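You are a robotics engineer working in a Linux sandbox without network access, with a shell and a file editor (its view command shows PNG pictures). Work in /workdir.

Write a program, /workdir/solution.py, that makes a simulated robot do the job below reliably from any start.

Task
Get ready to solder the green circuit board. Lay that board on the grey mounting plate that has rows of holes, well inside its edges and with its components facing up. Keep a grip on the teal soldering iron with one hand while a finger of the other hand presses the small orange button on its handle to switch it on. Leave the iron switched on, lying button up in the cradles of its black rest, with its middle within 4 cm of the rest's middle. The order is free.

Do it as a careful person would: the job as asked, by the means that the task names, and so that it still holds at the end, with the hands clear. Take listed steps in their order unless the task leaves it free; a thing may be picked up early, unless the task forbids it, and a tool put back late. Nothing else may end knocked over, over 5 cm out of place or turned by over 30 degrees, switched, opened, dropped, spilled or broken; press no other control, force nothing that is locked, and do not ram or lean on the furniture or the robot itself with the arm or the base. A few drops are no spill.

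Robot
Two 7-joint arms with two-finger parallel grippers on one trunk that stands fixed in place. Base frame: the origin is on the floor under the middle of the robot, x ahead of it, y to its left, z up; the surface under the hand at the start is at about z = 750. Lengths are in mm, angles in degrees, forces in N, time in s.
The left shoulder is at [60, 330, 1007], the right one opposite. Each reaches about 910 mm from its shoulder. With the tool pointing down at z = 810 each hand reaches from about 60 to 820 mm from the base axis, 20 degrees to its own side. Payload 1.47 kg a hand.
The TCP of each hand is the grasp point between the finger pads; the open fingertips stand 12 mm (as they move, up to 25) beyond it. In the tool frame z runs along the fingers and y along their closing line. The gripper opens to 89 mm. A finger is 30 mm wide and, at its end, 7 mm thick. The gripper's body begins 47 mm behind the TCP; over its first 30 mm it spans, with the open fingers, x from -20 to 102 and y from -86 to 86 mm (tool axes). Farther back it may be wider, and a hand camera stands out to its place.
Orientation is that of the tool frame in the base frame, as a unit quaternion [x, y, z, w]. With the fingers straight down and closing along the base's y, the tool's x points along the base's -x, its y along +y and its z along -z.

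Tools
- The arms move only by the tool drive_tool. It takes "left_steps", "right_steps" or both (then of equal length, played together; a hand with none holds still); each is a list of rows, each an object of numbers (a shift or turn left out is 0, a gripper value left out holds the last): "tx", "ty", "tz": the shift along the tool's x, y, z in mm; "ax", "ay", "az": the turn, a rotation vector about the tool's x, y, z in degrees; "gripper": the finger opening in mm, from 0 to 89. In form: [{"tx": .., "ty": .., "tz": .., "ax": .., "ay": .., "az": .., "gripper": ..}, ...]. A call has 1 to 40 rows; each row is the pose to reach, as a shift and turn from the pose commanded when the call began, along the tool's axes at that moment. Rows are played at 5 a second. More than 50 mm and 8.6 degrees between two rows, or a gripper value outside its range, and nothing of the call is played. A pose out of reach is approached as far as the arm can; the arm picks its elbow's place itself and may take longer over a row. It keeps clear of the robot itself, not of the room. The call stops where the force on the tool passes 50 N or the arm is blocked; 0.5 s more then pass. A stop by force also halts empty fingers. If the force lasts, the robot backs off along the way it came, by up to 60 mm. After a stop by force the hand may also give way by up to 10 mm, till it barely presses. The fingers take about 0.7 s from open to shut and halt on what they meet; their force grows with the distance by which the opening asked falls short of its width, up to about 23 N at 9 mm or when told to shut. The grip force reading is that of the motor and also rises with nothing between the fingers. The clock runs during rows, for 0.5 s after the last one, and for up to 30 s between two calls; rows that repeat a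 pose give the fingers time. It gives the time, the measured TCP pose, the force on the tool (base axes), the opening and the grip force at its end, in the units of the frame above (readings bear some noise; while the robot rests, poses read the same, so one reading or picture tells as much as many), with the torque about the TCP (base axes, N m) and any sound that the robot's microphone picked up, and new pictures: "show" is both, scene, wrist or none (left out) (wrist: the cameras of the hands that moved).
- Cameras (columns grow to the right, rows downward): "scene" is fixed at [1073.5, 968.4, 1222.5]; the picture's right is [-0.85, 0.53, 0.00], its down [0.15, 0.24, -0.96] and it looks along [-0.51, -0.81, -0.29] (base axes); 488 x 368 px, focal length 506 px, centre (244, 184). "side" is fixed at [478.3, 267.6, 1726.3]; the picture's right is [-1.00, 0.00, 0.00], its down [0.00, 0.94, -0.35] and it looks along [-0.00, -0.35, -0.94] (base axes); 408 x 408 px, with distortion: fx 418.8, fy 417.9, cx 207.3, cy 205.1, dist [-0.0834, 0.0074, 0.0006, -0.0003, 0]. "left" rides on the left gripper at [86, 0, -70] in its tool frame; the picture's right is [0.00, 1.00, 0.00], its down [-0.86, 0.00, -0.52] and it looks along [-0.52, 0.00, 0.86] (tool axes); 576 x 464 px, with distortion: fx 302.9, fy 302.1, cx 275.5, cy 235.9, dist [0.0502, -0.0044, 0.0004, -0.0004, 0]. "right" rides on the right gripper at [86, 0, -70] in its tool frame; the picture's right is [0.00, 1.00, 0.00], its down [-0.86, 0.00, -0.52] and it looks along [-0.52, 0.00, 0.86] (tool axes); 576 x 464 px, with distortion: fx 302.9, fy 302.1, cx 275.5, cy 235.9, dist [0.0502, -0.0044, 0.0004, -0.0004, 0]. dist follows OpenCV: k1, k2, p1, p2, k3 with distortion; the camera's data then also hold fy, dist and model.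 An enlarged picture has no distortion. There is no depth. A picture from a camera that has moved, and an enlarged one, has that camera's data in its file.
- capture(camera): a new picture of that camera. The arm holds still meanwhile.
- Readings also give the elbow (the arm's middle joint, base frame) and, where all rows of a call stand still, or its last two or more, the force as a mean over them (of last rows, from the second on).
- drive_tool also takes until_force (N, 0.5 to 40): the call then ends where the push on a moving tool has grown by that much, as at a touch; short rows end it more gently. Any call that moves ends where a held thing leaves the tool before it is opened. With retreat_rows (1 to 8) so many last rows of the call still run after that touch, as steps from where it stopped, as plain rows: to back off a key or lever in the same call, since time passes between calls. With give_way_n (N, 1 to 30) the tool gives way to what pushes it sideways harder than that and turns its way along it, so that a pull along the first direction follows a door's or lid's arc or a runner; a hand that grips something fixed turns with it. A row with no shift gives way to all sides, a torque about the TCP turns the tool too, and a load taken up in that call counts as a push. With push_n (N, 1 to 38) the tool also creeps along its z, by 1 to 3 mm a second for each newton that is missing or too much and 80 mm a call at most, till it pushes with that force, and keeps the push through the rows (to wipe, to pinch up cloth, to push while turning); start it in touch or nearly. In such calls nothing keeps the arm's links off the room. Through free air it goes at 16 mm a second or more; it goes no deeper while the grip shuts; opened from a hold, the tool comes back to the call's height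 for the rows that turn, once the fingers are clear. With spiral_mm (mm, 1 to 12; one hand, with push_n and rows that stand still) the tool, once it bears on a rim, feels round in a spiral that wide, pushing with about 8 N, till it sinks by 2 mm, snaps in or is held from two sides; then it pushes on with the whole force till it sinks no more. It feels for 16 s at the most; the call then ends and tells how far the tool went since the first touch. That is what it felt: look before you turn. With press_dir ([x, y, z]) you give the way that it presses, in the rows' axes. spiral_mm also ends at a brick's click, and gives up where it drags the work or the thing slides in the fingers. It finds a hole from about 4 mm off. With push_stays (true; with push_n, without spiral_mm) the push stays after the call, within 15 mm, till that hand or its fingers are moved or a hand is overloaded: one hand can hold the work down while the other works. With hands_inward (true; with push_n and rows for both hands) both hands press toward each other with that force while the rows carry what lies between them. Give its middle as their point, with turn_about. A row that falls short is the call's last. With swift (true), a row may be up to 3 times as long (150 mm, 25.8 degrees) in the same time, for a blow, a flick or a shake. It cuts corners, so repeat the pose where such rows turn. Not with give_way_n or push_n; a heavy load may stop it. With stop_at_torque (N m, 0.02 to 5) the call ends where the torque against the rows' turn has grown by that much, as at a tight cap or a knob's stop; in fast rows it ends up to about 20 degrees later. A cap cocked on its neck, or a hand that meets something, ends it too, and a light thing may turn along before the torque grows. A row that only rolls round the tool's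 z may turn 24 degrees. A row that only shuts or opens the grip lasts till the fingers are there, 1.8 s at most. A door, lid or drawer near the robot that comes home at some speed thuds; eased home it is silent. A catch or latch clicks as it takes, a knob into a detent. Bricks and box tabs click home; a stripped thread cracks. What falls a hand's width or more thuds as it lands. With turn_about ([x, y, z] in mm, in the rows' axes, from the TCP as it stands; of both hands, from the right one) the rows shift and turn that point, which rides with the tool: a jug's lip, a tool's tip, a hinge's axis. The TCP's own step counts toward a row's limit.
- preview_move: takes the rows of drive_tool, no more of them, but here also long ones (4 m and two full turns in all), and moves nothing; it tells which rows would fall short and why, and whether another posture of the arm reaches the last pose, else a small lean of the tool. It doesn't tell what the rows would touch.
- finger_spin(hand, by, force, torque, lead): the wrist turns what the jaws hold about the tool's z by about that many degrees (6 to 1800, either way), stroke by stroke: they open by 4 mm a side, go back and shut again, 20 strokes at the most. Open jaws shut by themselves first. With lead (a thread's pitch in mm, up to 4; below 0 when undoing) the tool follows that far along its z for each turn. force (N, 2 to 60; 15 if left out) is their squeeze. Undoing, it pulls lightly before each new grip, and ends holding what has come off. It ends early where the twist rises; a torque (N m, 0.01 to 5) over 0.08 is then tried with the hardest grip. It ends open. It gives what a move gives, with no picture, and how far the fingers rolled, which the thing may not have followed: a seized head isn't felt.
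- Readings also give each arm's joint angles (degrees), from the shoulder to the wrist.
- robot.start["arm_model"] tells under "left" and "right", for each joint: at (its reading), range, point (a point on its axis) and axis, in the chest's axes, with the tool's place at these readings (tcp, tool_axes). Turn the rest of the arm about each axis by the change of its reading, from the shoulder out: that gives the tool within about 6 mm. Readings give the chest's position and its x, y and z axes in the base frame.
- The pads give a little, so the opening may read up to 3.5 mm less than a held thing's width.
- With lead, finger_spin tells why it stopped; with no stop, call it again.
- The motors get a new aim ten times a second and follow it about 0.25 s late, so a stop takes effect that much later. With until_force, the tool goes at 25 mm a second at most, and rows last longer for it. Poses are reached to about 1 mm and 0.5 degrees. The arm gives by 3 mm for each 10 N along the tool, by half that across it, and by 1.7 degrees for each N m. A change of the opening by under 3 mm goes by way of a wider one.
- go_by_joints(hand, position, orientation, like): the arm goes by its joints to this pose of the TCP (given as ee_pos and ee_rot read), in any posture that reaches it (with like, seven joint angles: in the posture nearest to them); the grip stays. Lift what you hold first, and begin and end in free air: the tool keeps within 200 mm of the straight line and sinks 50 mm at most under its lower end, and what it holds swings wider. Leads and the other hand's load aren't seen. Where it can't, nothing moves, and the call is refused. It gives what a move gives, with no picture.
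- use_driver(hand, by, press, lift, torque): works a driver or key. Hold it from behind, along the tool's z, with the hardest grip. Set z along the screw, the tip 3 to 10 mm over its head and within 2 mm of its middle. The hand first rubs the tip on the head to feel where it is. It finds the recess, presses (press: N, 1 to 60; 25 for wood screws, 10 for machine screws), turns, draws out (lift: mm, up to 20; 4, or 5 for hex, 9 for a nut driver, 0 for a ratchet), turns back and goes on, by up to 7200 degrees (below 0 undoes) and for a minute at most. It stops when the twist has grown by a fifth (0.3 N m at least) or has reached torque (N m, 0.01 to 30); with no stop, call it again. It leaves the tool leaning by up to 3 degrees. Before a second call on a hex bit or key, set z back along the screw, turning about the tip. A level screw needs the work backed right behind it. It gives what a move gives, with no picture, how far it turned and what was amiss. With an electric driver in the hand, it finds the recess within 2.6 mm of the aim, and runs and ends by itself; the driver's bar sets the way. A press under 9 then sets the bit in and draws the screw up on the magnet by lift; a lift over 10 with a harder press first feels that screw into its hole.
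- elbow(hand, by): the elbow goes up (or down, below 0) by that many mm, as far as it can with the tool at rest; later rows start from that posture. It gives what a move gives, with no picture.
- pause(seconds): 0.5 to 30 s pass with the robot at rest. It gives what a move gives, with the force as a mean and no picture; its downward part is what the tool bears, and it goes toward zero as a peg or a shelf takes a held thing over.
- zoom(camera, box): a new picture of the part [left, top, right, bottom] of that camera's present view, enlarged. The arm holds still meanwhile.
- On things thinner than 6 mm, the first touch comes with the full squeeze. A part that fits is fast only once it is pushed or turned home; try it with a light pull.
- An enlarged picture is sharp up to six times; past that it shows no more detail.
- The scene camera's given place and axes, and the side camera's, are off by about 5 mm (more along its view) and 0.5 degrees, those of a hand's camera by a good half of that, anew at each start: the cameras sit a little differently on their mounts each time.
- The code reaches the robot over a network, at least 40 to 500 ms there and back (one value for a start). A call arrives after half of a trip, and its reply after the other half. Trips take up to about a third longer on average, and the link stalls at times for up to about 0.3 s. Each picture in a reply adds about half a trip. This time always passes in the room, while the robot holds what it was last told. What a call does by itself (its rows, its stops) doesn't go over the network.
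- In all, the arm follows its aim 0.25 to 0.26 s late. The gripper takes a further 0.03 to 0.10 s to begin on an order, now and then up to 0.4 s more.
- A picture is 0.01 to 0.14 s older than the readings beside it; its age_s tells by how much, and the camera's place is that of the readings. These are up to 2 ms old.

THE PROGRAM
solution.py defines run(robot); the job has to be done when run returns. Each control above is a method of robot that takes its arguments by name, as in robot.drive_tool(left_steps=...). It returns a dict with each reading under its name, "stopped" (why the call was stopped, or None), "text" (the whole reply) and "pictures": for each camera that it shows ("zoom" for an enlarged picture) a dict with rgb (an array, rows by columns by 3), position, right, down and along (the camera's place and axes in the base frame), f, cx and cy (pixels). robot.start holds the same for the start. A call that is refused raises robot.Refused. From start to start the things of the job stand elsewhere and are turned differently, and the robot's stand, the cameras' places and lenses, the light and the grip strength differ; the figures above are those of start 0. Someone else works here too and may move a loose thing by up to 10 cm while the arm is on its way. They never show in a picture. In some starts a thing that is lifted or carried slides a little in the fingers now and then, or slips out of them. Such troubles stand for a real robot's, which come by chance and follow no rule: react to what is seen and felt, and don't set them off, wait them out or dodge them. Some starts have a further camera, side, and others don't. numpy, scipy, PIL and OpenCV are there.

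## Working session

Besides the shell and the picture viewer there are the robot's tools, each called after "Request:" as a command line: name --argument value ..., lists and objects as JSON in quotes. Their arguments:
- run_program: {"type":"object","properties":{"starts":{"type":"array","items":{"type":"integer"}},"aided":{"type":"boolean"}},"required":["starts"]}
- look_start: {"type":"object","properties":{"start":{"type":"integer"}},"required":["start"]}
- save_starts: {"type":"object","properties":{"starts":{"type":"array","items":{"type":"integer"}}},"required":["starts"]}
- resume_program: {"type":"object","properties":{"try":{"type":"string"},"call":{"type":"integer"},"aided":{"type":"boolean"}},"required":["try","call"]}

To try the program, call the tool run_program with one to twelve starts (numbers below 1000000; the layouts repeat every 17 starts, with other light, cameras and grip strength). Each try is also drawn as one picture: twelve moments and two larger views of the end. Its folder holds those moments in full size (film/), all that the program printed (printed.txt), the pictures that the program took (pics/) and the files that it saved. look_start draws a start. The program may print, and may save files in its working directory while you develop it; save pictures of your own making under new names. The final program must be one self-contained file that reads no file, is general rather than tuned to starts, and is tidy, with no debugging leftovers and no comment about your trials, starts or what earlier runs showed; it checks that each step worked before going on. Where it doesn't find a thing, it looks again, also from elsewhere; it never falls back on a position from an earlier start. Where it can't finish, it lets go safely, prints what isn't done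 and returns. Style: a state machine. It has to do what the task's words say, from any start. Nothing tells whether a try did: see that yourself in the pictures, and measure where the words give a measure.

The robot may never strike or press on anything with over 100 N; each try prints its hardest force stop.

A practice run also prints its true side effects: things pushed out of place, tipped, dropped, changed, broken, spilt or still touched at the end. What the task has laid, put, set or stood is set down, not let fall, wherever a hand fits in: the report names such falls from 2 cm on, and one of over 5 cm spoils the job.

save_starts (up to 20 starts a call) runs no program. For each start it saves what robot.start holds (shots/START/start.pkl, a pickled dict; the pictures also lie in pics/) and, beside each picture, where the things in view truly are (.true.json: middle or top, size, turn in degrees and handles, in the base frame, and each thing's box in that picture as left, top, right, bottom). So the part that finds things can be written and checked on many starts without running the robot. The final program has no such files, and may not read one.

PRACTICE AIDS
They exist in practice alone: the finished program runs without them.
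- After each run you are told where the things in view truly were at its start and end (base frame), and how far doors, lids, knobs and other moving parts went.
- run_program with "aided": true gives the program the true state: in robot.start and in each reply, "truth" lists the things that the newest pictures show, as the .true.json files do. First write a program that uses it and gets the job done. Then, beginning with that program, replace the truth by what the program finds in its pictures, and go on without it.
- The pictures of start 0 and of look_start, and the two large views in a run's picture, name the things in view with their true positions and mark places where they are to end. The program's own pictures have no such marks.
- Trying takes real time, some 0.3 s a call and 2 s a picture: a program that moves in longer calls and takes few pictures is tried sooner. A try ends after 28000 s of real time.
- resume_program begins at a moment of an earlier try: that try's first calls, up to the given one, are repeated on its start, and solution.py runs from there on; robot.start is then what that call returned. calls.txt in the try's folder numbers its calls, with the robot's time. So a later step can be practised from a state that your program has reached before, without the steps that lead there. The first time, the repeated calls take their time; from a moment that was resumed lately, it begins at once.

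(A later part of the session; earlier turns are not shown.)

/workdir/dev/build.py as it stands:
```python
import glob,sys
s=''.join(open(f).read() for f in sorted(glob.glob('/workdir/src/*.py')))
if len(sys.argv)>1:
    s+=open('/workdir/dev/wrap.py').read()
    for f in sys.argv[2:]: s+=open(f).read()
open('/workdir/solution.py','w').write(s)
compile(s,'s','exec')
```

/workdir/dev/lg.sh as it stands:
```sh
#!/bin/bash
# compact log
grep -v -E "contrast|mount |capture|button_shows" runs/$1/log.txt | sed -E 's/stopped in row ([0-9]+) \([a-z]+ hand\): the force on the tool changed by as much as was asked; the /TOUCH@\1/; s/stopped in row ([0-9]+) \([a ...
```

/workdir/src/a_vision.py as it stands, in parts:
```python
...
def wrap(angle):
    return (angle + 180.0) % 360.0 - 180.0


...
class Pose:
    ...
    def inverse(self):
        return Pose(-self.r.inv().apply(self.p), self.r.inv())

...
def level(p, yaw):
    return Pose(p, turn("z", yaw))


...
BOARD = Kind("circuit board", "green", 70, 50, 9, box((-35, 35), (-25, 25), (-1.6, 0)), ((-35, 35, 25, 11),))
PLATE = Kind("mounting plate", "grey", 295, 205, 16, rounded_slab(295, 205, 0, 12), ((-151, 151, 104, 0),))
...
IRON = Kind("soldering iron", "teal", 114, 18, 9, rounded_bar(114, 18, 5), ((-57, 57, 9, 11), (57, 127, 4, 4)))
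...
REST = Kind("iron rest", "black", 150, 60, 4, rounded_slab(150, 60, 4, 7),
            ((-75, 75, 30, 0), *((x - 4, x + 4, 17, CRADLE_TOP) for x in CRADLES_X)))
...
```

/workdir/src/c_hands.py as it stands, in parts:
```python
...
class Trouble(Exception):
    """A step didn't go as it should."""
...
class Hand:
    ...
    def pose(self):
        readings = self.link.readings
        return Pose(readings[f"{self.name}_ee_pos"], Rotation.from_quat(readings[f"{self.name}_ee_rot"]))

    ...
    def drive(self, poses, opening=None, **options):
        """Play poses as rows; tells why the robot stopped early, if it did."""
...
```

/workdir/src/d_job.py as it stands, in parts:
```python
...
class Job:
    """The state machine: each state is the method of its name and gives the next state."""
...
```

```bash
cd /workdir && bash dev/lg.sh 015_start13 | sed -n '/== ROLL_IRON/,/== PICK_IRON/p' | grep -E "==|fit iron .* m=(1|0.[7-9])|1.5|n=21| 2 "; echo;  bash dev/lg.sh 015_start15 | sed -n '/== SURVEY/,/== PICK_IRON/p' | grep -v "fit rest"
```

```text
== ROLL_IRON
 #9 t=27 right n=13 [539.7, -27.3, 792.2] w=0.0 2 stopped in row 11 (right hand): the force on the tool changed by as much as was asked; the
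 #10 t=32 right n=21 [560.5, -35.7, 780.8] w=0.0 
== CHECK_IRON
 fit iron flat m=1.00 sp=0.3 [537.4 -3.4 759. ] [-118.6 -0. -0. ] err [68.9 7.6 0. ] 13.4 truetilt 90
 #25 t=51 right n=21 [483.3, 11.9, 930.3] w=88.7 
== ROLL_IRON
 #28 t=54 right n=7 [541.5, -29.7, 842.3] w=0.1 
 #30 t=59 right n=13 [542.7, -30.6, 792.2] w=0.1 2 stopped in row 12 (right hand): the force on the tool changed by as much as was asked; the
 #31 t=64 right n=21 [562.9, -41.3, 782.2] w=0.1 
== CHECK_IRON
 fit iron flat m=0.95 sp=0.3 [546.4 -7.7 759. ] [-129.6 0. 0. ] err [70.5 -0.4 -1. ] 0.4 truetilt 179
 #46 t=84 right n=21 [491.2, 9.1, 929.3] w=88.9 
== SHIFT_IRON
 fit iron flat m=1.00 sp=0.3 [545.7 -8.5 759. ] [-129.7 -0. 0. ] err [69.4 -0.3 -1. ] 0.3 truetilt 179
 fit iron flat m=1.00 sp=0.2 [545.9 -8.2 759. ] [-129.7 0. 0. ] err [69.7 -0.3 -1. ] 0.3 truetilt 179
 #58 t=108 right n=38 [463.5, -92.0, 776.2] w=18.1 2 stopped in row 35 (right hand): the force on the tool changed by as much as was asked; the
== CHECK_IRON
 fit iron flat m=0.99 sp=0.3 [463.5 -69.5 759. ] [-89.3 -0. -0. ] err [70. -0.1 -1. ] -0.3 truetilt 179
 #74 t=131 right n=21 [433.2, -60.8, 936.5] w=88.9 
== ROLL_IRON
 #78 t=135 right n=3 [479.5, -90.7, 802.6] w=0.0 
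 #79 t=138 right n=13 [480.8, -90.7, 792.6] w=0.0 2 TOUCH@11heard: click
 #80 t=143 right n=21 [504.1, -90.1, 781.2] w=0.0 heard: click
 #81 t=145 right n=4 [504.0, -90.4, 859.5] w=0.0 
== CHECK_IRON
 fit iron flat m=1.00 sp=0.3 [468.5 -70.4 759. ] [-95.3 -0. -0. ] err [68.1 -8.8 0. ] -14.3 truetilt 90
 #95 t=162 right n=21 [437.6, -61.5, 935.4] w=88.9 
== ROLL_IRON
 #98 t=165 right n=5 [483.0, -93.2, 843.0] w=0.0 
 #100 t=169 right n=13 [484.0, -92.7, 792.4] w=0.0 2 stopped in row 11 (right hand): the force on the tool changed by as much as was asked; the
 #101 t=174 right n=21 [506.8, -95.3, 781.5] w=0.0 
 #102 t=175 right n=4 [507.2, -95.5, 859.0] w=0.0 
== CHECK_IRON
 fit iron flat m=1.00 sp=0.3 [462.5 -68.7 759. ] [-99.6 -0. -0. ] err [68.8 -6.5 0. ] -9.6 truetilt 90
 #110 t=183 right n=3 [426.7, -91.5, 877.0] w=88.5 
 #116 t=193 right n=21 [432.0, -60.2, 936.1] w=88.5 
== ROLL_IRON
 #119 t=195 right n=5 [475.3, -93.9, 842.2] w=0.2 
 #121 t=200 right n=13 [475.9, -92.6, 792.2] w=0.2 2 stopped in row 10 (right hand): the force on the tool changed by as much as was asked; the
 #122 t=204 right n=21 [499.0, -96.9, 781.5] w=0.2 
== CHECK_IRON
 #125 t=209 right n=8 [564.3, -221.8, 865.4] w=88.8 
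 fit iron flat m=1.00 sp=0.3 [470.3 -69.5 759. ] [-106.7 -0. -0. ] err [-0.6 0.1 0. ] 0.3 truetilt 0
== PICK_IRON

== SURVEY
 fit plate flat m=1.00 sp=0.9 [722.2 151.2 766. ] [90.2 -0. 0. ] err [ 1.8 -3.8 -0. ] 0.2 truetilt 0
 fit board flat m=1.00 sp=0.3 [407.8 386.4 759. ] [ 1.1 -0. -0. ] err [2.2 1.5 0. ] 0.1 truetilt 0
 fit iron flat m=1.00 sp=0.5 [431.9 84.3 759. ] [123.2 -0. 0. ] err [1.2 1.4 0. ] 0.2 truetilt 0
 #1 t=9 right n=34 [412.0, -383.2, 969.9] w=88.7 
 #2 t=10 right n=3 [410.6, -399.8, 967.1] w=88.7 
 #4 t=18 left n=34 [420.2, 172.5, 908.3] w=88.8 
 #5 t=21 left n=11 [402.2, 104.2, 878.4] w=88.8 
 fit iron flat m=1.00 sp=0.3 [434.8 82.5 759. ] [123.6 -0. -0. ] err [-1.9 0. 0. ] 0.6 truetilt 0
== ROLL_IRON
 #7 t=24 left n=12 [410.3, 400.9, 967.1] w=88.8 
 #9 t=28 right n=19 [409.4, 91.0, 842.4] w=0.1 
 #10 t=30 right n=3 [408.5, 91.0, 801.9] w=0.1 
 #11 t=33 right n=13 [408.8, 90.7, 787.9] w=0.1 2 
!! ROLL_IRON: the fingers didn't meet the soldering iron
== RECOVER
 #12 t=34 right n=4 [407.8, 90.6, 860.7] w=0.1 
== CHECK_IRON
 #14 t=37 right n=11 [559.0, -133.2, 863.3] w=88.8 
 #16 t=41 right n=13 [410.5, -400.4, 967.2] w=88.8 
 #18 t=44 left n=12 [403.3, 102.5, 879.3] w=88.8 
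 fit iron flat m=0.00 sp=46.9 [434.8 82.5 759. ] [123.6 0. 0. ] err [ 50. -24. 0.] -1.4 truetilt 0
 fit iron loose m=0.00 sp=49.0 [434.8 82.5 759. ] [123.6 0. 0. ] err [ 50. -24. 0.] -1.4 truetilt 0
 fit iron flat m=1.00 sp=0.4 [444.5 27.6 759. ] [125.6 0. 0. ] err [-0.5 -0.5 -0. ] 0.6 truetilt 0
 #21 t=46 left n=3 [409.7, 54.0, 876.6] w=88.8 
 fit iron flat m=1.00 sp=0.3 [444.6 27.3 759. ] [125.5 -0. 0. ] err [-0.8 -0.5 0. ] 0.5 truetilt 0
== PICK_IRON
```

View /workdir/runs/015_start13/film.png

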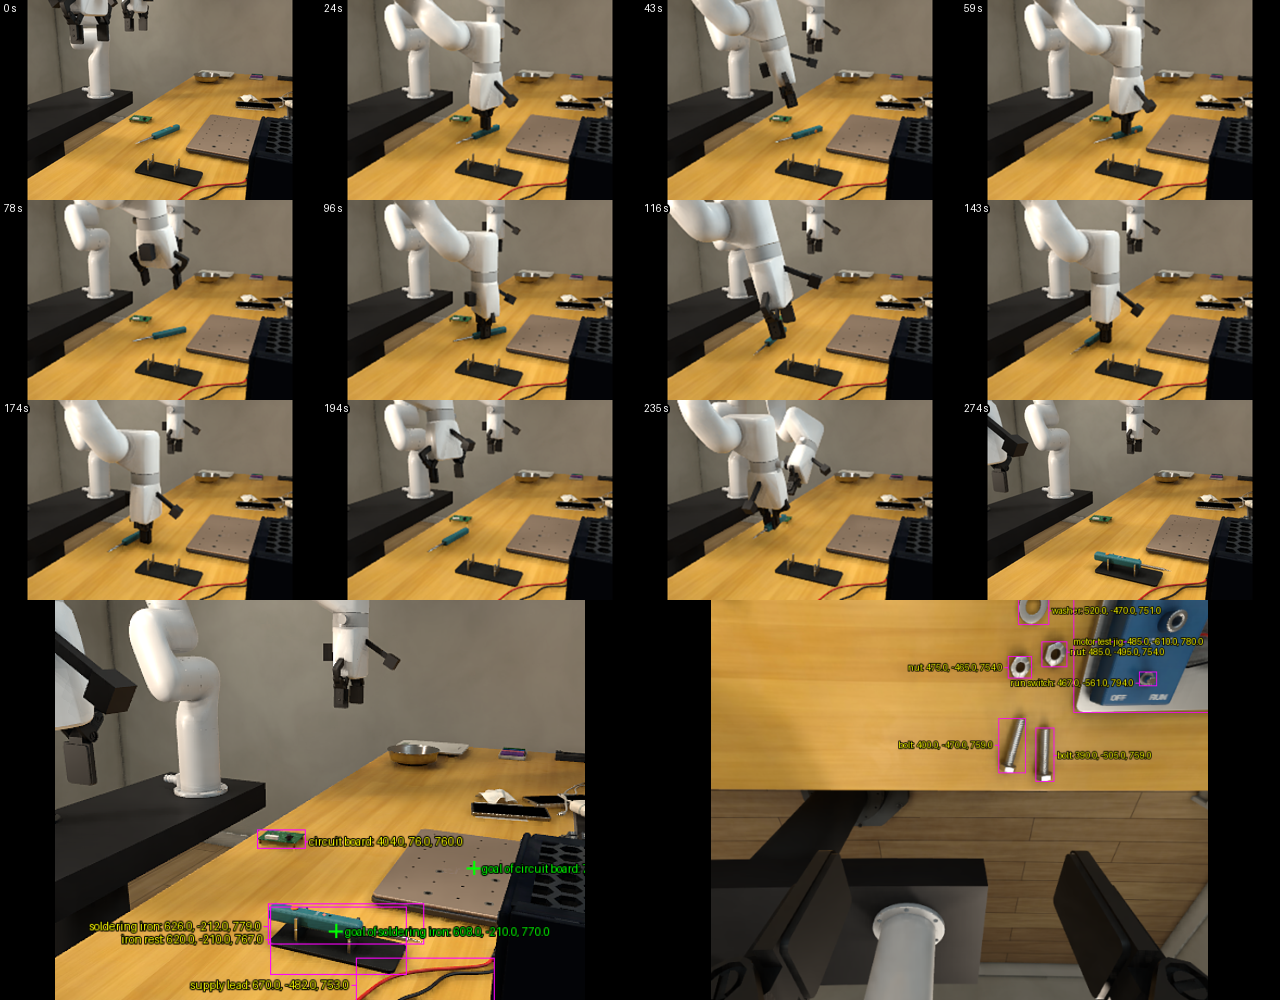

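```bash
cd /workdir && cat > dev/x_drop.py <<'E'

VISITS=25
_rng=[None]; _left={BOARD:2, IRON:3}
_carry=Job.carry
def _c2(self, hand, pose):
    kind=hand.load
    if _rng[0] is None: _rng[0]=np.random.default_rng(int(abs(self.left.link.robot.start['left_ee_pos'][0]*1000))+SEED)
    r=_rng[0]
    target=self.places[PLATE if kind is BOARD else REST]
    if _left[kind] and np.linalg.norm((pose.p-target.p)[:2])<60 and (kind is BOARD or self.pressed):
        _left[kind]-=1
        if kind is BOARD:
            p=level(target.p+(-103+r.uniform(-35,0),r.uniform(0,120),0),pose.yaw+r.uniform(-40,40))
        else:
            p=level(pose.p+(r.uniform(-60,0),r.uniform(0,35),0),pose.yaw+r.uniform(-30,0)*r.integers(2))
        _carry(self,hand,p)
        hand.load=None; hand.drive([hand.aim]*3, 89)
        raise Trouble(f'DROP {kind.name} at {(target.inverse()*p).p} yaw {wrap(p.yaw-target.yaw):.0f}')
    _carry(self,hand,pose)
Job.carry=_c2
SEED=0
E
python3 dev/build.py dev dev/x_drop.py
```

```text
(no output)
```

Request:
run_program --starts '[11,16,3]' --aided true

```text
start 11: the program ran to its end; ended at 867 s after 477 calls; force stops 0; side effects: none; picture: runs/016_start11/film.png
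truly, at the start (base frame, mm): circuit board middle [601.0, 76.0, 760.0], turned -132.0 degrees; mounting plate top [776.0, 153.0, 766.0], turned -90.0 degrees; soldering iron middle [491.0, 213.0, 759.0], turned 17.0 degrees; soldering iron button middle [508.0, 156.0, 769.0], slid to -0.0 (shut 0.0, open 2.0); iron rest top [658.0, -110.0, 770.0], turned -90.0 degrees; iron rest middle [670.0, -110.0, 767.0], turned -90.0 degrees; bolt middle [450.0, -370.0, 759.0], turned -10.0 degrees; nut middle [525.0, -365.0, 754.0], turned -90.0 degrees; washer middle [570.0, -370.0, 751.0], turned -90.0 degrees; mounting plate middle [776.0, 153.0, 758.0], turned -90.0 degrees; bolt middle [440.0, -405.0, 759.0], turned 7.0 degrees; nut middle [535.0, -395.0, 754.0], turned -70.0 degrees; washer middle [590.0, -400.0, 751.0], turned -90.0 degrees; tissue middle [789.0, 520.0, 750.0]
truly, at the end (base frame, mm): circuit board middle [777.0, 155.0, 776.0], turned 166.0 degrees; mounting plate top [776.0, 153.0, 766.0], turned -90.0 degrees; soldering iron middle [675.0, -110.0, 779.0], turned -90.0 degrees; iron rest top [658.0, -110.0, 770.0], turned -90.0 degrees; bolt middle [440.0, -405.0, 759.0], turned 7.0 degrees; run switch middle [517.0, -461.0, 794.0], turned to -22.0 degrees (shut -22.0, open 22.0); bolt middle [450.0, -370.0, 759.0], turned -10.0 degrees; test disc middle [535.0, -550.0, 822.0], turned to -0.0 degrees (shut 0.0, open 360.0); nut middle [525.0, -365.0, 754.0], turned -90.0 degrees; nut middle [535.0, -395.0, 754.0], turned -70.0 degrees; motor test jig middle [535.0, -510.0, 780.0], turned -90.0 degrees; washer middle [570.0, -370.0, 751.0], turned -90.0 degrees; washer middle [590.0, -400.0, 751.0], turned -90.0 degrees; supply lead middle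 [720.0, -381.0, 753.0]; supply lead middle [762.0, -366.0, 753.0]; iron rest middle [670.0, -110.0, 767.0], turned -90.0 degrees
truly, parts that move: soldering iron button slides from 0 (shut) to 2 (open) mm: -0 at the start, -0 to 0.1 on the way, -0 at the end; right alt key slides from 0 (shut) to 4 (open) mm: -0 at the start, -0 to -0 on the way, -0 at the end; menu key slides from 0 (shut) to 4 (open) mm: -0 at the start, -0 to -0 on the way, -0 at the end; space key slides from 0 (shut) to 4 (open) mm: -0 at the start, -0 to -0 on the way, -0 at the end; alt key slides from 0 (shut) to 4 (open) mm: -0 at the start, -0 to -0 on the way, -0 at the end; system key slides from 0 (shut) to 4 (open) mm: -0 at the start, -0 to -0 on the way, -0 at the end; function key slides from 0 (shut) to 4 (open) mm: -0 at the start, -0 to -0 on the way, -0 at the end; ctrl key slides from 0 (shut) to 4 (open) mm: -0 at the start, -0 to -0 on the way, -0 at the end
LAY_BOARD: DROP circuit board at [ 39.7 127.1   0. ] yaw -138
PICK_BOARD: the circuit board is no longer in the left hand
LAY_BOARD: DROP circuit board at [ 98.2 117.5  -0. ] yaw -134
LAY_IRON: DROP soldering iron at [-40.9  34.8  25. ] yaw 0
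PICK_IRON: the soldering iron is no longer in the right hand
LAY_IRON: DROP soldering iron at [-81.6  24.4  25. ] yaw 0
LAY_IRON: DROP soldering iron at [-46.4  19.1  25. ] yaw 0
Done: the circuit board lies on the mounting plate with its components up
Done: the soldering iron lies switched on in its rest

start 16: the program ran to its end; ended at 701 s after 530 calls; force stops 0; side effects: none; picture: runs/016_start16/film.png
truly, at the start (base frame, mm): circuit board middle [501.0, 337.0, 760.0], turned 133.0 degrees; mounting plate top [776.0, 103.0, 766.0], turned -90.0 degrees; soldering iron middle [486.0, -135.0, 759.0], turned -60.0 degrees; iron rest top [658.0, -160.0, 770.0], turned -90.0 degrees; nut middle [525.0, -415.0, 754.0], turned -90.0 degrees; washer middle [570.0, -420.0, 751.0], turned -90.0 degrees; nut middle [535.0, -445.0, 754.0], turned -70.0 degrees; washer middle [590.0, -450.0, 751.0], turned -90.0 degrees; bolt middle [450.0, -420.0, 759.0], turned -10.0 degrees; iron rest middle [670.0, -160.0, 767.0], turned -90.0 degrees; run switch middle [517.0, -511.0, 794.0], turned to -22.0 degrees (shut -22.0, open 22.0); bolt middle [440.0, -455.0, 759.0], turned 7.0 degrees; supply lead middle [720.0, -432.0, 753.0]; supply lead middle [761.0, -417.0, 753.0]; motor test jig middle [535.0, -560.0, 780.0], turned -90.0 degrees; test disc middle [535.0, -600.0, 822.0], turned to -0.0 degrees (shut 0.0, open 360.0)
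truly, at the end (base frame, mm): circuit board middle [777.0, 102.0, 776.0], turned 73.0 degrees; mounting plate top [776.0, 103.0, 766.0], turned -90.0 degrees; soldering iron middle [660.0, -158.0, 783.0], turned -92.0 degrees; iron rest top [658.0, -160.0, 770.0], turned -90.0 degrees; bolt middle [450.0, -420.0, 759.0], turned -10.0 degrees; bolt middle [440.0, -455.0, 759.0], turned 7.0 degrees; run switch middle [517.0, -511.0, 794.0], turned to -22.0 degrees (shut -22.0, open 22.0); nut middle [525.0, -415.0, 754.0], turned -90.0 degrees; nut middle [535.0, -445.0, 754.0], turned -70.0 degrees; washer middle [570.0, -420.0, 751.0], turned -90.0 degrees; test disc middle [535.0, -600.0, 822.0], turned to -0.0 degrees (shut 0.0, open 360.0); motor test jig middle [535.0, -560.0, 780.0], turned -90.0 degrees; washer middle [590.0, -450.0, 751.0], turned -90.0 degrees; supply lead middle [720.0, -432.0, 753.0]; supply lead middle [761.0, -417.0, 753.0]; iron rest middle [670.0, -160.0, 767.0], turned -90.0 degrees
truly, parts that move: run switch turns from -22 (shut) to 22 (open) degrees: -22 at the start, -22 to -22 on the way, -22 at the end; test disc turns from 0 (shut) to 360 (open) degrees: -0 at the start, -0 to -0 on the way, -0 at the end; space key slides from 0 (shut) to 4 (open) mm: -0 at the start, -0 to -0 on the way, -0 at the end; right alt key slides from 0 (shut) to 4 (open) mm: -0 at the start, -0 to -0 on the way, -0 at the end; alt key slides from 0 (shut) to 4 (open) mm: -0 at the start, -0 to -0 on the way, -0 at the end; function key slides from 0 (shut) to 4 (open) mm: -0 at the start, -0 to -0 on the way, -0 at the end; ctrl key slides from 0 (shut) to 4 (open) mm: -0 at the start, -0 to -0 on the way, -0 at the end; letter v key slides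 from 0 (shut) to 4 (open) mm: -0 at the start, -0 to -0 on the way, -0 at the end
LAY_BOARD: DROP circuit board at [ 23.9 126.1   0. ] yaw 34
LAY_BOARD: DROP circuit board at [ 74.8 109.8   0. ] yaw 64
LAY_IRON: DROP soldering iron at [-76.1  18.5  25. ] yaw 0
SWITCH_ON: the soldering iron is no longer in the right hand
PICK_IRON: the soldering iron is no longer in the right hand
LAY_IRON: DROP soldering iron at [-44.6   8.5  25. ] yaw 0
SHIFT_IRON: the soldering iron isn't where it was
SHIFT_IRON: the soldering iron isn't where it was
SHIFT_IRON: there is no way left to get at the soldering iron
SHIFT_IRON: the soldering iron isn't where it was
SHIFT_IRON: the soldering iron isn't where it was
SHIFT_IRON: there is no way left to get at the soldering iron
SHIFT_IRON: the soldering iron isn't where it was
SHIFT_IRON: the soldering iron isn't where it was
SHIFT_IRON: there is no way left to get at the soldering iron
SHIFT_IRON: the soldering iron isn't where it was
PICK_IRON: the soldering iron isn't where it was
SHIFT_IRON: the soldering iron isn't where it was
SHIFT_IRON: there is no way left to get at the soldering iron
SHIFT_IRON: the soldering iron isn't where it was
SHIFT_IRON: the soldering iron isn't where it was
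SHIFT_IRON: there is no way left to get at the soldering iron
SHIFT_IRON: the soldering iron isn't where it was
Done: the circuit board lies on the mounting plate with its components up
Not done: the soldering iron lies switched on in its rest

start 3: the program ran to its end; ended at 790 s after 462 calls; force stops 0; side effects: none; picture: runs/016_start3/film.png
truly, at the start (base frame, mm): circuit board middle [472.0, 195.0, 760.0], turned -26.0 degrees; mounting plate top [726.0, 153.0, 766.0], turned -90.0 degrees; soldering iron middle [424.0, 24.0, 759.0], turned -20.0 degrees; soldering iron button middle [403.0, -32.0, 769.0], slid to -0.0 (shut 0.0, open 2.0); iron rest top [608.0, -110.0, 770.0], turned -90.0 degrees; mounting plate middle [726.0, 153.0, 758.0], turned -90.0 degrees; iron rest middle [620.0, -110.0, 767.0], turned -90.0 degrees; bolt middle [400.0, -370.0, 759.0], turned -10.0 degrees; nut middle [475.0, -365.0, 754.0], turned -90.0 degrees; tissue middle [739.0, 520.0, 750.0]; phone middle [759.0, 509.0, 754.0], turned -81.0 degrees; bolt middle [390.0, -405.0, 759.0], turned 7.0 degrees; washer middle [520.0, -370.0, 751.0], turned -90.0 degrees; nut middle [485.0, -395.0, 754.0], turned -70.0 degrees
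truly, at the end (base frame, mm): circuit board middle [727.0, 153.0, 776.0], turned -105.0 degrees; mounting plate top [726.0, 153.0, 766.0], turned -90.0 degrees; soldering iron middle [627.0, -111.0, 779.0], turned -90.0 degrees; soldering iron button middle [567.0, -111.0, 789.0], slid to -0.0 (shut 0.0, open 2.0); iron rest top [608.0, -110.0, 770.0], turned -90.0 degrees; run switch middle [467.0, -461.0, 794.0], turned to -22.0 degrees (shut -22.0, open 22.0); bolt middle [390.0, -405.0, 759.0], turned 7.0 degrees; bolt middle [400.0, -370.0, 759.0], turned -10.0 degrees; test disc middle [485.0, -550.0, 822.0], turned to -0.0 degrees (shut 0.0, open 360.0); nut middle [475.0, -365.0, 754.0], turned -90.0 degrees; nut middle [485.0, -395.0, 754.0], turned -70.0 degrees; motor test jig middle [485.0, -510.0, 780.0], turned -90.0 degrees; washer middle [520.0, -370.0, 751.0], turned -90.0 degrees; washer middle [540.0, -400.0, 751.0], turned -90.0 degrees; supply lead middle [670.0, -382.0, 753.0]; supply lead middle [711.0, -367.0, 753.0]
truly, parts that move: soldering iron button slides from 0 (shut) to 2 (open) mm: -0 at the start, -0 to -0 on the way, -0 at the end; run switch turns from -22 (shut) to 22 (open) degrees: -22 at the start, -22 to -22 on the way, -22 at the end; test disc turns from 0 (shut) to 360 (open) degrees: -0 at the start, -0 to -0 on the way, -0 at the end; space key slides from 0 (shut) to 4 (open) mm: -0 at the start, -0 to -0 on the way, -0 at the end; right alt key slides from 0 (shut) to 4 (open) mm: -0 at the start, -0 to -0 on the way, -0 at the end; system key slides from 0 (shut) to 4 (open) mm: -0 at the start, -0 to -0 on the way, -0 at the end; menu key slides from 0 (shut) to 4 (open) mm: -0 at the start, -0 to -0 on the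 way, -0 at the end; comma key slides from 0 (shut) to 4 (open) mm: -0 at the start, -0 to -0 on the way, -0 at the end
PICK_BOARD: the circuit board is no longer in the left hand
PICK_BOARD: the circuit board isn't where it was
LAY_BOARD: DROP circuit board at [ 40.7 130.7   0. ] yaw 108
LAY_BOARD: DROP circuit board at [  4.7 111.1   0. ] yaw 44
SWITCH_ON: the soldering iron is no longer in the right hand
SWITCH_ON: the soldering iron is no longer in the right hand
LAY_IRON: DROP soldering iron at [-50.2   2.7  25. ] yaw 0
LAY_IRON: DROP soldering iron at [-56.6  24.8  25. ] yaw -1
LAY_IRON: DROP soldering iron at [-50.4  21.5  25. ] yaw 0
Done: the circuit board lies on the mounting plate with its components up
Done: the soldering iron lies switched on in its rest
```

```bash
cd /workdir && for s in 11 3; do echo "#### $s"; bash dev/lg.sh 016_start$s | grep -E "^==|^!!|fit (iron|board) (flat|loose) m=(1|0.[7-9])" | sed -E 's/ sp=[0-9.]+//; s/ fit //' | awk '/^==/{printf "%s ",$2; f=0; next} /^!!/{print "\n" $0; next} {if(!f && $NF>2){print "\n   " $0}; f=1}' | cut -c1-170; done
```

```text
#### 11
SURVEY PICK_BOARD LAY_BOARD 
!! LAY_BOARD: DROP circuit board at [ 39.7 127.1 0. ] yaw -138
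RECOVER CHECK_BOARD 
   board loose m=0.98 [649.8 188.1 768.1] [-48.8 0.4 19.7] err [-1.1 -1.4 1.1] 0.2 truetilt 22
PICK_BOARD 
   board loose m=1.00 [649.5 187.5 767.1] [-49.4 -0.3 21. ] err [-1.4 -0.8 0.1] -0.4 truetilt 22

!! PICK_BOARD: the circuit board is no longer in the left hand
RECOVER CHECK_BOARD 
   board loose m=0.99 [644.8 191.5 767.4] [-52.8 0.8 19.6] err [-0.9 -0.4 0.4] 1.2 truetilt 22
PICK_BOARD 
   board loose m=1.00 [644.7 191. 767.1] [-53.5 -0.5 20.6] err [-1.3 0. 0.1] 0.5 truetilt 22
LAY_BOARD 
!! LAY_BOARD: DROP circuit board at [ 98.2 117.5 -0. ] yaw -134
RECOVER CHECK_BOARD 
   board flat m=0.79 [656.3 260.7 759. ] [-48. -0. 0.] err [ 3.2 -2. -8. ] -0.0 truetilt 17
PICK_BOARD 
   board loose m=1.00 [657.8 256.8 767. ] [-48.2 -3.9 15. ] err [-0.7 -0.5 0. ] -0.2 truetilt 17
LAY_BOARD CHECK_BOARD CHECK_IRON PICK_IRON SHIFT_IRON CHECK_IRON PICK_IRON SWITCH_ON LAY_IRON 
!! LAY_IRON: DROP soldering iron at [-40.9 34.8 25. ] yaw 0
RECOVER CHECK_IRON 
   iron flat m=1.00 [626.4 -23.2 759. ] [ 6.1 -0. 0. ] err [69.2 -0.4 -1. ] 0.1 truetilt 179
SHIFT_IRON 
   iron flat m=0.99 [624.9 -24.2 759. ] [6.4 0. 0. ] err [70.8 0.4 -1. ] 0.4 truetilt 179
CHECK_IRON 
   iron flat m=0.96 [515.3 6.7 759. ] [-90.2 0. 0. ] err [68.2 -0.3 -1. ] -0.2 truetilt 179
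ROLL_IRON CHECK_IRON 
   iron flat m=1.00 [521.5 5.9 759. ] [-98.5 0. 0. ] err [67.7 -9.4 0. ] -13.5 truetilt 90
ROLL_IRON CHECK_IRON PICK_IRON 
!! PICK_IRON: the soldering iron is no longer in the right hand
RECOVER CHECK_IRON PICK_IRON SWITCH_ON LAY_IRON 
!! LAY_IRON: DROP soldering iron at [-81.6 24.4 25. ] yaw 0
RECOVER CHECK_IRON 
   iron flat m=1.00 [589.2 -54.7 759. ] [10.2 0. 0. ] err [68.4 5.1 0. ] 9.2 truetilt 90
SHIFT_IRON 
   iron flat m=0.98 [589.6 -55.1 759. ] [10.1 0. 0. ] err [68. 5.5 -0. ] 9.1 truetilt 90
CHECK_IRON 
   iron flat m=1.00 [515.6 10.7 759. ] [-90.1 0. 0. ] err [67.4 7.6 0. ] 13.9 truetilt 90
ROLL_IRON CHECK_IRON 
   iron flat m=0.95 [523.3 10.4 759. ] [-99.2 0. -0. ] err [68.5 -1. -1. ] -0.2 truetilt 179
ROLL_IRON CHECK_IRON 
   iron flat m=1.00 [529.6 9. 759. ] [-107.6 0. 0. ] err [67.2 -9.4 0. ] -13.6 truetilt 90
ROLL_IRON CHECK_IRON PICK_IRON SWITCH_ON LAY_IRON 
!! LAY_IRON: DROP soldering iron at [-46.4 19.1 25. ] yaw 0
RECOVER CHECK_IRON 
   iron flat m=1.00 [636.6 -42.6 759. ] [-2.3 0. 0. ] err [69. -1.2 -1. ] -0.3 truetilt 179
SHIFT_IRON 
   iron flat m=0.97 [635. -43.7 759. ] [-2. 0. -0.] err [70.6 -0. -1. ] 0.0 truetilt 179
CHECK_IRON 
   iron flat m=0.94 [515.6 5.3 759. ] [-89.8 0. -0. ] err [67.8 -0.6 -1. ] 0.2 truetilt 179
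ROLL_IRON CHECK_IRON 
   iron flat m=1.00 [521.9 5.4 759. ] [-95.4 0. 0. ] err [66.9 -9. 0. ] -14.4 truetilt 90
ROLL_IRON CHECK_IRON PICK_IRON SWITCH_ON LAY_IRON CHECK_IRON CHECK_BOARD FINISH 
!! Done: the circuit board lies on the mounting plate with its components up

!! Done: the soldering iron lies switched on in its rest
#### 3
SURVEY PICK_BOARD 
!! PICK_BOARD: the circuit board is no longer in the left hand
RECOVER CHECK_BOARD PICK_BOARD 
!! PICK_BOARD: the circuit board isn't where it was
RECOVER CHECK_BOARD PICK_BOARD LAY_BOARD 
!! LAY_BOARD: DROP circuit board at [ 40.7 130.7 0. ] yaw 108
RECOVER CHECK_BOARD 
   board flat m=0.72 [595.7 192.2 759. ] [-158.9 0. 0. ] err [-0.2 0.3 -8. ] -2.9 truetilt 16
PICK_BOARD 
   board loose m=1.00 [598. 192.2 767.9] [-155.8 6. 14.5] err [ 1.9 -0.6 0.9] 0.2 truetilt 16
LAY_BOARD 
!! LAY_BOARD: DROP circuit board at [ 4.7 111.1 0. ] yaw 44
RECOVER CHECK_BOARD 
   board flat m=0.86 [613.3 158.4 759. ] [130.3 0. 0. ] err [ 0.6 -0.2 -8. ] -2.7 truetilt 13
PICK_BOARD 
   board loose m=1.00 [614.5 159.9 767.2] [132.6 11.8 -5.4] err [0.3 1.7 0.2] -0.4 truetilt 13
LAY_BOARD CHECK_BOARD CHECK_IRON PICK_IRON SWITCH_ON 
!! SWITCH_ON: the soldering iron is no longer in the right hand
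RECOVER CHECK_IRON PICK_IRON SWITCH_ON 
!! SWITCH_ON: the soldering iron is no longer in the right hand
RECOVER CHECK_IRON PICK_IRON SWITCH_ON LAY_IRON 
!! LAY_IRON: DROP soldering iron at [-50.2 2.7 25. ] yaw 0
RECOVER CHECK_IRON 
   iron flat m=0.74 [ 566.5 -111.1 779. ] [-1. 0. 0.] err [10. -0.6 -6. ] 0.0 truetilt 16
PICK_IRON SHIFT_IRON 
   iron flat m=0.77 [ 559. -110.1 759. ] [-0.2 -0. 0. ] err [ 2.5 0.3 -26. ] 0.8 truetilt 16
CHECK_IRON PICK_IRON SWITCH_ON LAY_IRON 
!! LAY_IRON: DROP soldering iron at [-56.6 24.8 25. ] yaw -1
RECOVER CHECK_IRON 
   iron flat m=1.00 [577.7 -25.8 759. ] [ 9.6 -0. 0. ] err [59.2 21.6 -0. ] 40.6 truetilt 90
SHIFT_IRON 
   iron flat m=0.98 [577.3 -25.5 759. ] [ 9.6 -0. -0. ] err [59.7 21.6 -0. ] 40.6 truetilt 90
CHECK_IRON 
   iron flat m=1.00 [465.7 10.8 759. ] [-90.3 0. -0. ] err [67.5 7.5 0. ] 13.7 truetilt 90
ROLL_IRON CHECK_IRON 
   iron flat m=0.94 [474.4 10. 759. ] [-96.1 0. 0. ] err [67.8 -0.9 -1. ] -0.1 truetilt 179
ROLL_IRON CHECK_IRON 
   iron flat m=1.00 [480.2 9.7 759. ] [-104.5 0. -0. ] err [67.2 -9.2 0. ] -14.5 truetilt 90
ROLL_IRON CHECK_IRON PICK_IRON SWITCH_ON LAY_IRON 
!! LAY_IRON: DROP soldering iron at [-50.4 21.5 25. ] yaw 0
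RECOVER CHECK_IRON 
   iron flat m=1.00 [575.8 -47.3 759. ] [1.2 0. 0. ] err [67.1 6.5 -0. ] 10.2 truetilt 90
SHIFT_IRON 
   iron flat m=0.98 [575.8 -47.3 759. ] [1.3 0. 0. ] err [67.1 6.5 -0. ] 10.3 truetilt 90
CHECK_IRON 
   iron flat m=1.00 [465.3 10.8 759. ] [-89.9 0. -0. ] err [67.3 7.9 0. ] 14.1 truetilt 90
ROLL_IRON CHECK_IRON 
   iron flat m=0.95 [474.3 10.6 759. ] [-96.4 0. 0. ] err [68.4 -0.7 -1. ] -0.4 truetilt 179
ROLL_IRON CHECK_IRON 
   iron flat m=1.00 [479.6 10.3 759. ] [-105.9 0. -0. ] err [67.2 -8.5 0. ] -13.9 truetilt 90
ROLL_IRON CHECK_IRON PICK_IRON SWITCH_ON LAY_IRON CHECK_IRON CHECK_BOARD FINISH 
!! Done: the circuit board lies on the mounting plate with its components up

!! Done: the soldering iron lies switched on in its rest
```

```bash
cd /workdir && bash dev/lg.sh 016_start16 | sed -n '/DROP soldering iron at \[-44.6/,$p' | grep -v -E "^ #|fit rest" | head -50
```

```text
!! LAY_IRON: DROP soldering iron at [-44.6 8.5 25. ] yaw 0
== RECOVER
== CHECK_IRON
 fit iron flat m=0.47 sp=0.5 [ 627. -159.2 779. ] [ 3.5 -0. -0. ] err [ 1.6 -2.3 -4. ] 5.5 truetilt 45
 fit iron loose m=0.97 sp=3.4 [ 626.3 -160.6 788.2] [ 3.6 6.6 -22.6] err [ 0.9 -3.8 5.2] 5.6 truetilt 45
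== SHIFT_IRON
 fit iron flat m=0.60 sp=0.6 [ 624.3 -160.9 779. ] [ 3.3 -0. 0. ] err [-1.1 -4.2 -4. ] 5.3 truetilt 45
 fit iron loose m=0.86 sp=4.3 [ 626.1 -160. 787.1] [3.4 5.3 8.1] err [ 0.7 -3.2 4.1] 5.4 truetilt 45
 fit iron flat m=0.59 sp=0.6 [ 624.1 -160.9 779. ] [ 3.3 -0. 0. ] err [-1.3 -4.2 -4. ] 5.3 truetilt 45
 fit iron loose m=0.86 sp=4.1 [ 626. -160.2 786.6] [3.4 5. 9. ] err [ 0.6 -3.3 3.6] 5.4 truetilt 45
 fit iron flat m=0.86 sp=0.5 [ 631. -158.4 793. ] [ 4. -0. 0.] err [ 5.6 -1.4 10. ] 6.0 truetilt 45
 fit iron flat m=0.43 sp=0.8 [ 615.9 -165.4 759. ] [ 1.1 -0. 0. ] err [ -9.3 -9. -24. ] 3.1 truetilt 45
 fit iron loose m=0.88 sp=3.8 [ 625.1 -160.6 784.7] [ 3.4 5. 10.1] err [-0.3 -3.8 1.7] 5.4 truetilt 45
 fit iron flat m=0.35 sp=2.5 [ 565.1 -537.5 759. ] [68.4 -0. 0. ] err [ -47.1 -382.6 -24. ] 70.4 truetilt 45
 fit iron loose m=0.38 sp=23.1 [ 563.4 -541.7 760.6] [68.4 -3.5 -0.1] err [ -48.6 -386.8 -22.4] 70.4 truetilt 45
 fit iron flat m=0.30 sp=3.2 [ 579.5 -505. 779. ] [67.8 0. -0. ] err [ -33.8 -349.6 -4. ] 69.8 truetilt 45
 fit iron loose m=0.32 sp=23.5 [ 579.8 -504.4 779.2] [68.1 -0.5 -0.5] err [ -33.5 -348.9 -3.8] 70.1 truetilt 45
 fit iron flat m=0.30 sp=2.7 [ 593.6 -471.5 793. ] [67.9 0. -0. ] err [ -20.9 -315.6 10. ] 69.9 truetilt 45
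 fit iron loose m=0.42 sp=17.2 [ 603.2 -448.7 805.9] [69.7 1.8 -6.2] err [ -12.1 -292.5 22.9] 71.7 truetilt 45
 fit iron flat m=0.44 sp=2.2 [ 559.4 -168. 759. ] [4. 0. 0.] err [-65.7 -13.5 -24. ] 6.0 truetilt 45
 fit iron loose m=0.62 sp=5.4 [ 590.1 -163.5 779.8] [ 5.8 -13.6 8. ] err [-35.1 -7.9 -3.2] 7.8 truetilt 45
 fit iron flat m=0.35 sp=1.4 [ 572.8 -164.3 779. ] [ 4.1 0. -0. ] err [-52.4 -9.4 -4. ] 6.1 truetilt 45
 fit iron loose m=0.44 sp=8.4 [ 580. -162.4 792.8] [4.1 1. 5.8] err [-45.3 -7.2 9.8] 6.1 truetilt 45
 fit iron flat m=0.45 sp=1.4 [ 580.1 -162. 793. ] [ 4. -0. 0.] err [-45.2 -6.8 10. ] 6.0 truetilt 45
 fit iron loose m=0.42 sp=8.2 [ 582.8 -161.5 796.8] [4. 2.6 2.3] err [-42.6 -6.2 13.8] 6.0 truetilt 45
!! SHIFT_IRON: the soldering iron isn't where it was
== RECOVER
== CHECK_IRON
 fit iron flat m=0.49 sp=0.5 [ 626.9 -159. 779. ] [ 3.3 0. -0. ] err [ 1.4 -2.2 -4. ] 5.3 truetilt 45
 fit iron loose m=0.97 sp=3.1 [ 626.2 -160.6 787.9] [ 3.7 6.3 -20.9] err [ 0.8 -3.8 4.9] 5.7 truetilt 45
== SHIFT_IRON
 fit iron flat m=0.55 sp=0.5 [ 624.8 -160.9 779. ] [ 2.9 -0. 0. ] err [-0.6 -4.1 -4. ] 4.9 truetilt 45
 fit iron loose m=0.88 sp=3.5 [ 626.1 -160.2 786.2] [3.4 4.8 9.8] err [ 0.7 -3.4 3.2] 5.4 truetilt 45
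 fit iron flat m=0.48 sp=0.6 [ 624.4 -160.6 779. ] [3.7 0. 0. ] err [-1. -3.8 -4. ] 5.7 truetilt 45
 fit iron loose m=0.88 sp=3.5 [ 626.1 -160.2 786. ] [3.5 4.6 9.9] err [ 0.7 -3.4 3. ] 5.5 truetilt 45
 fit iron flat m=0.83 sp=0.4 [ 629.7 -158.6 793. ] [4. 0. 0.] err [ 4.2 -1.6 10. ] 6.0 truetilt 45
 fit iron loose m=0.84 sp=3.9 [ 626.9 -159.7 788.3] [3.4 5. 7.3] err [ 1.4 -2.9 5.3] 5.4 truetilt 45
 fit iron flat m=0.38 sp=0.7 [ 617.6 -165.2 759. ] [0.8 0. 0. ] err [ -7.6 -8.7 -24. ] 2.8 truetilt 45
 fit iron loose m=0.86 sp=3.5 [ 625.6 -160.5 784.8] [ 3.4 4.9 11.3] err [ 0.2 -3.7 1.8] 5.4 truetilt 45
 fit iron flat m=0.42 sp=2.2 [ 563.8 -536.2 759. ] [71.8 -0. -0. ] err [ -48.4 -381.3 -24. ] 73.8 truetilt 45
 fit iron loose m=0.42 sp=18.5 [ 565.6 -533.2 761.9] [71.4 -2.5 -2.9] err [ -46.7 -378.2 -21.1] 73.4 truetilt 45
 fit iron flat m=0.38 sp=2.4 [ 579. -501.6 779. ] [70.2 -0. -0. ] err [ -34.4 -346.2 -4. ] 72.2 truetilt 45
 fit iron loose m=0.42 sp=17.0 [ 583. -492. 779.6] [69.7 -5.2 -1.3] err [ -30.8 -336.5 -3.4] 71.7 truetilt 45
 fit iron flat m=0.34 sp=1.6 [ 589.4 -471.9 793. ] [72. -0. -0.] err [ -25.1 -316.2 10. ] 74.0 truetilt 45
 fit iron loose m=0.50 sp=15.5 [ 595. -459.9 803.3] [66.6 4.3 2.8] err [ -19.9 -304. 20.3] 68.6 truetilt 45
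 fit iron flat m=0.24 sp=2.0 [ 479.7 -539.5 759. ] [73.1 -0. 0. ] err [-132.4 -387.5 -24. ] 75.1 truetilt 45
 fit iron loose m=0.34 sp=22.4 [ 478.3 -537.1 758.2] [77.1 -2.7 -0.5] err [-133.8 -385.2 -24.8] 79.1 truetilt 45
 fit iron flat m=0.23 sp=1.9 [ 507.2 -497.6 779. ] [68.6 0. -0. ] err [-106.4 -344.7 -4. ] 70.6 truetilt 45
 fit iron loose m=0.28 sp=21.2 [ 508.9 -496. 780.8] [67.4 1.3 -0. ] err [-104.8 -343. -2.2] 69.4 truetilt 45
 fit iron flat m=0.24 sp=1.8 [ 526. -468. 793.] [65.5 -0. 0. ] err [ -88.6 -314.4 10. ] 67.5 truetilt 45
```

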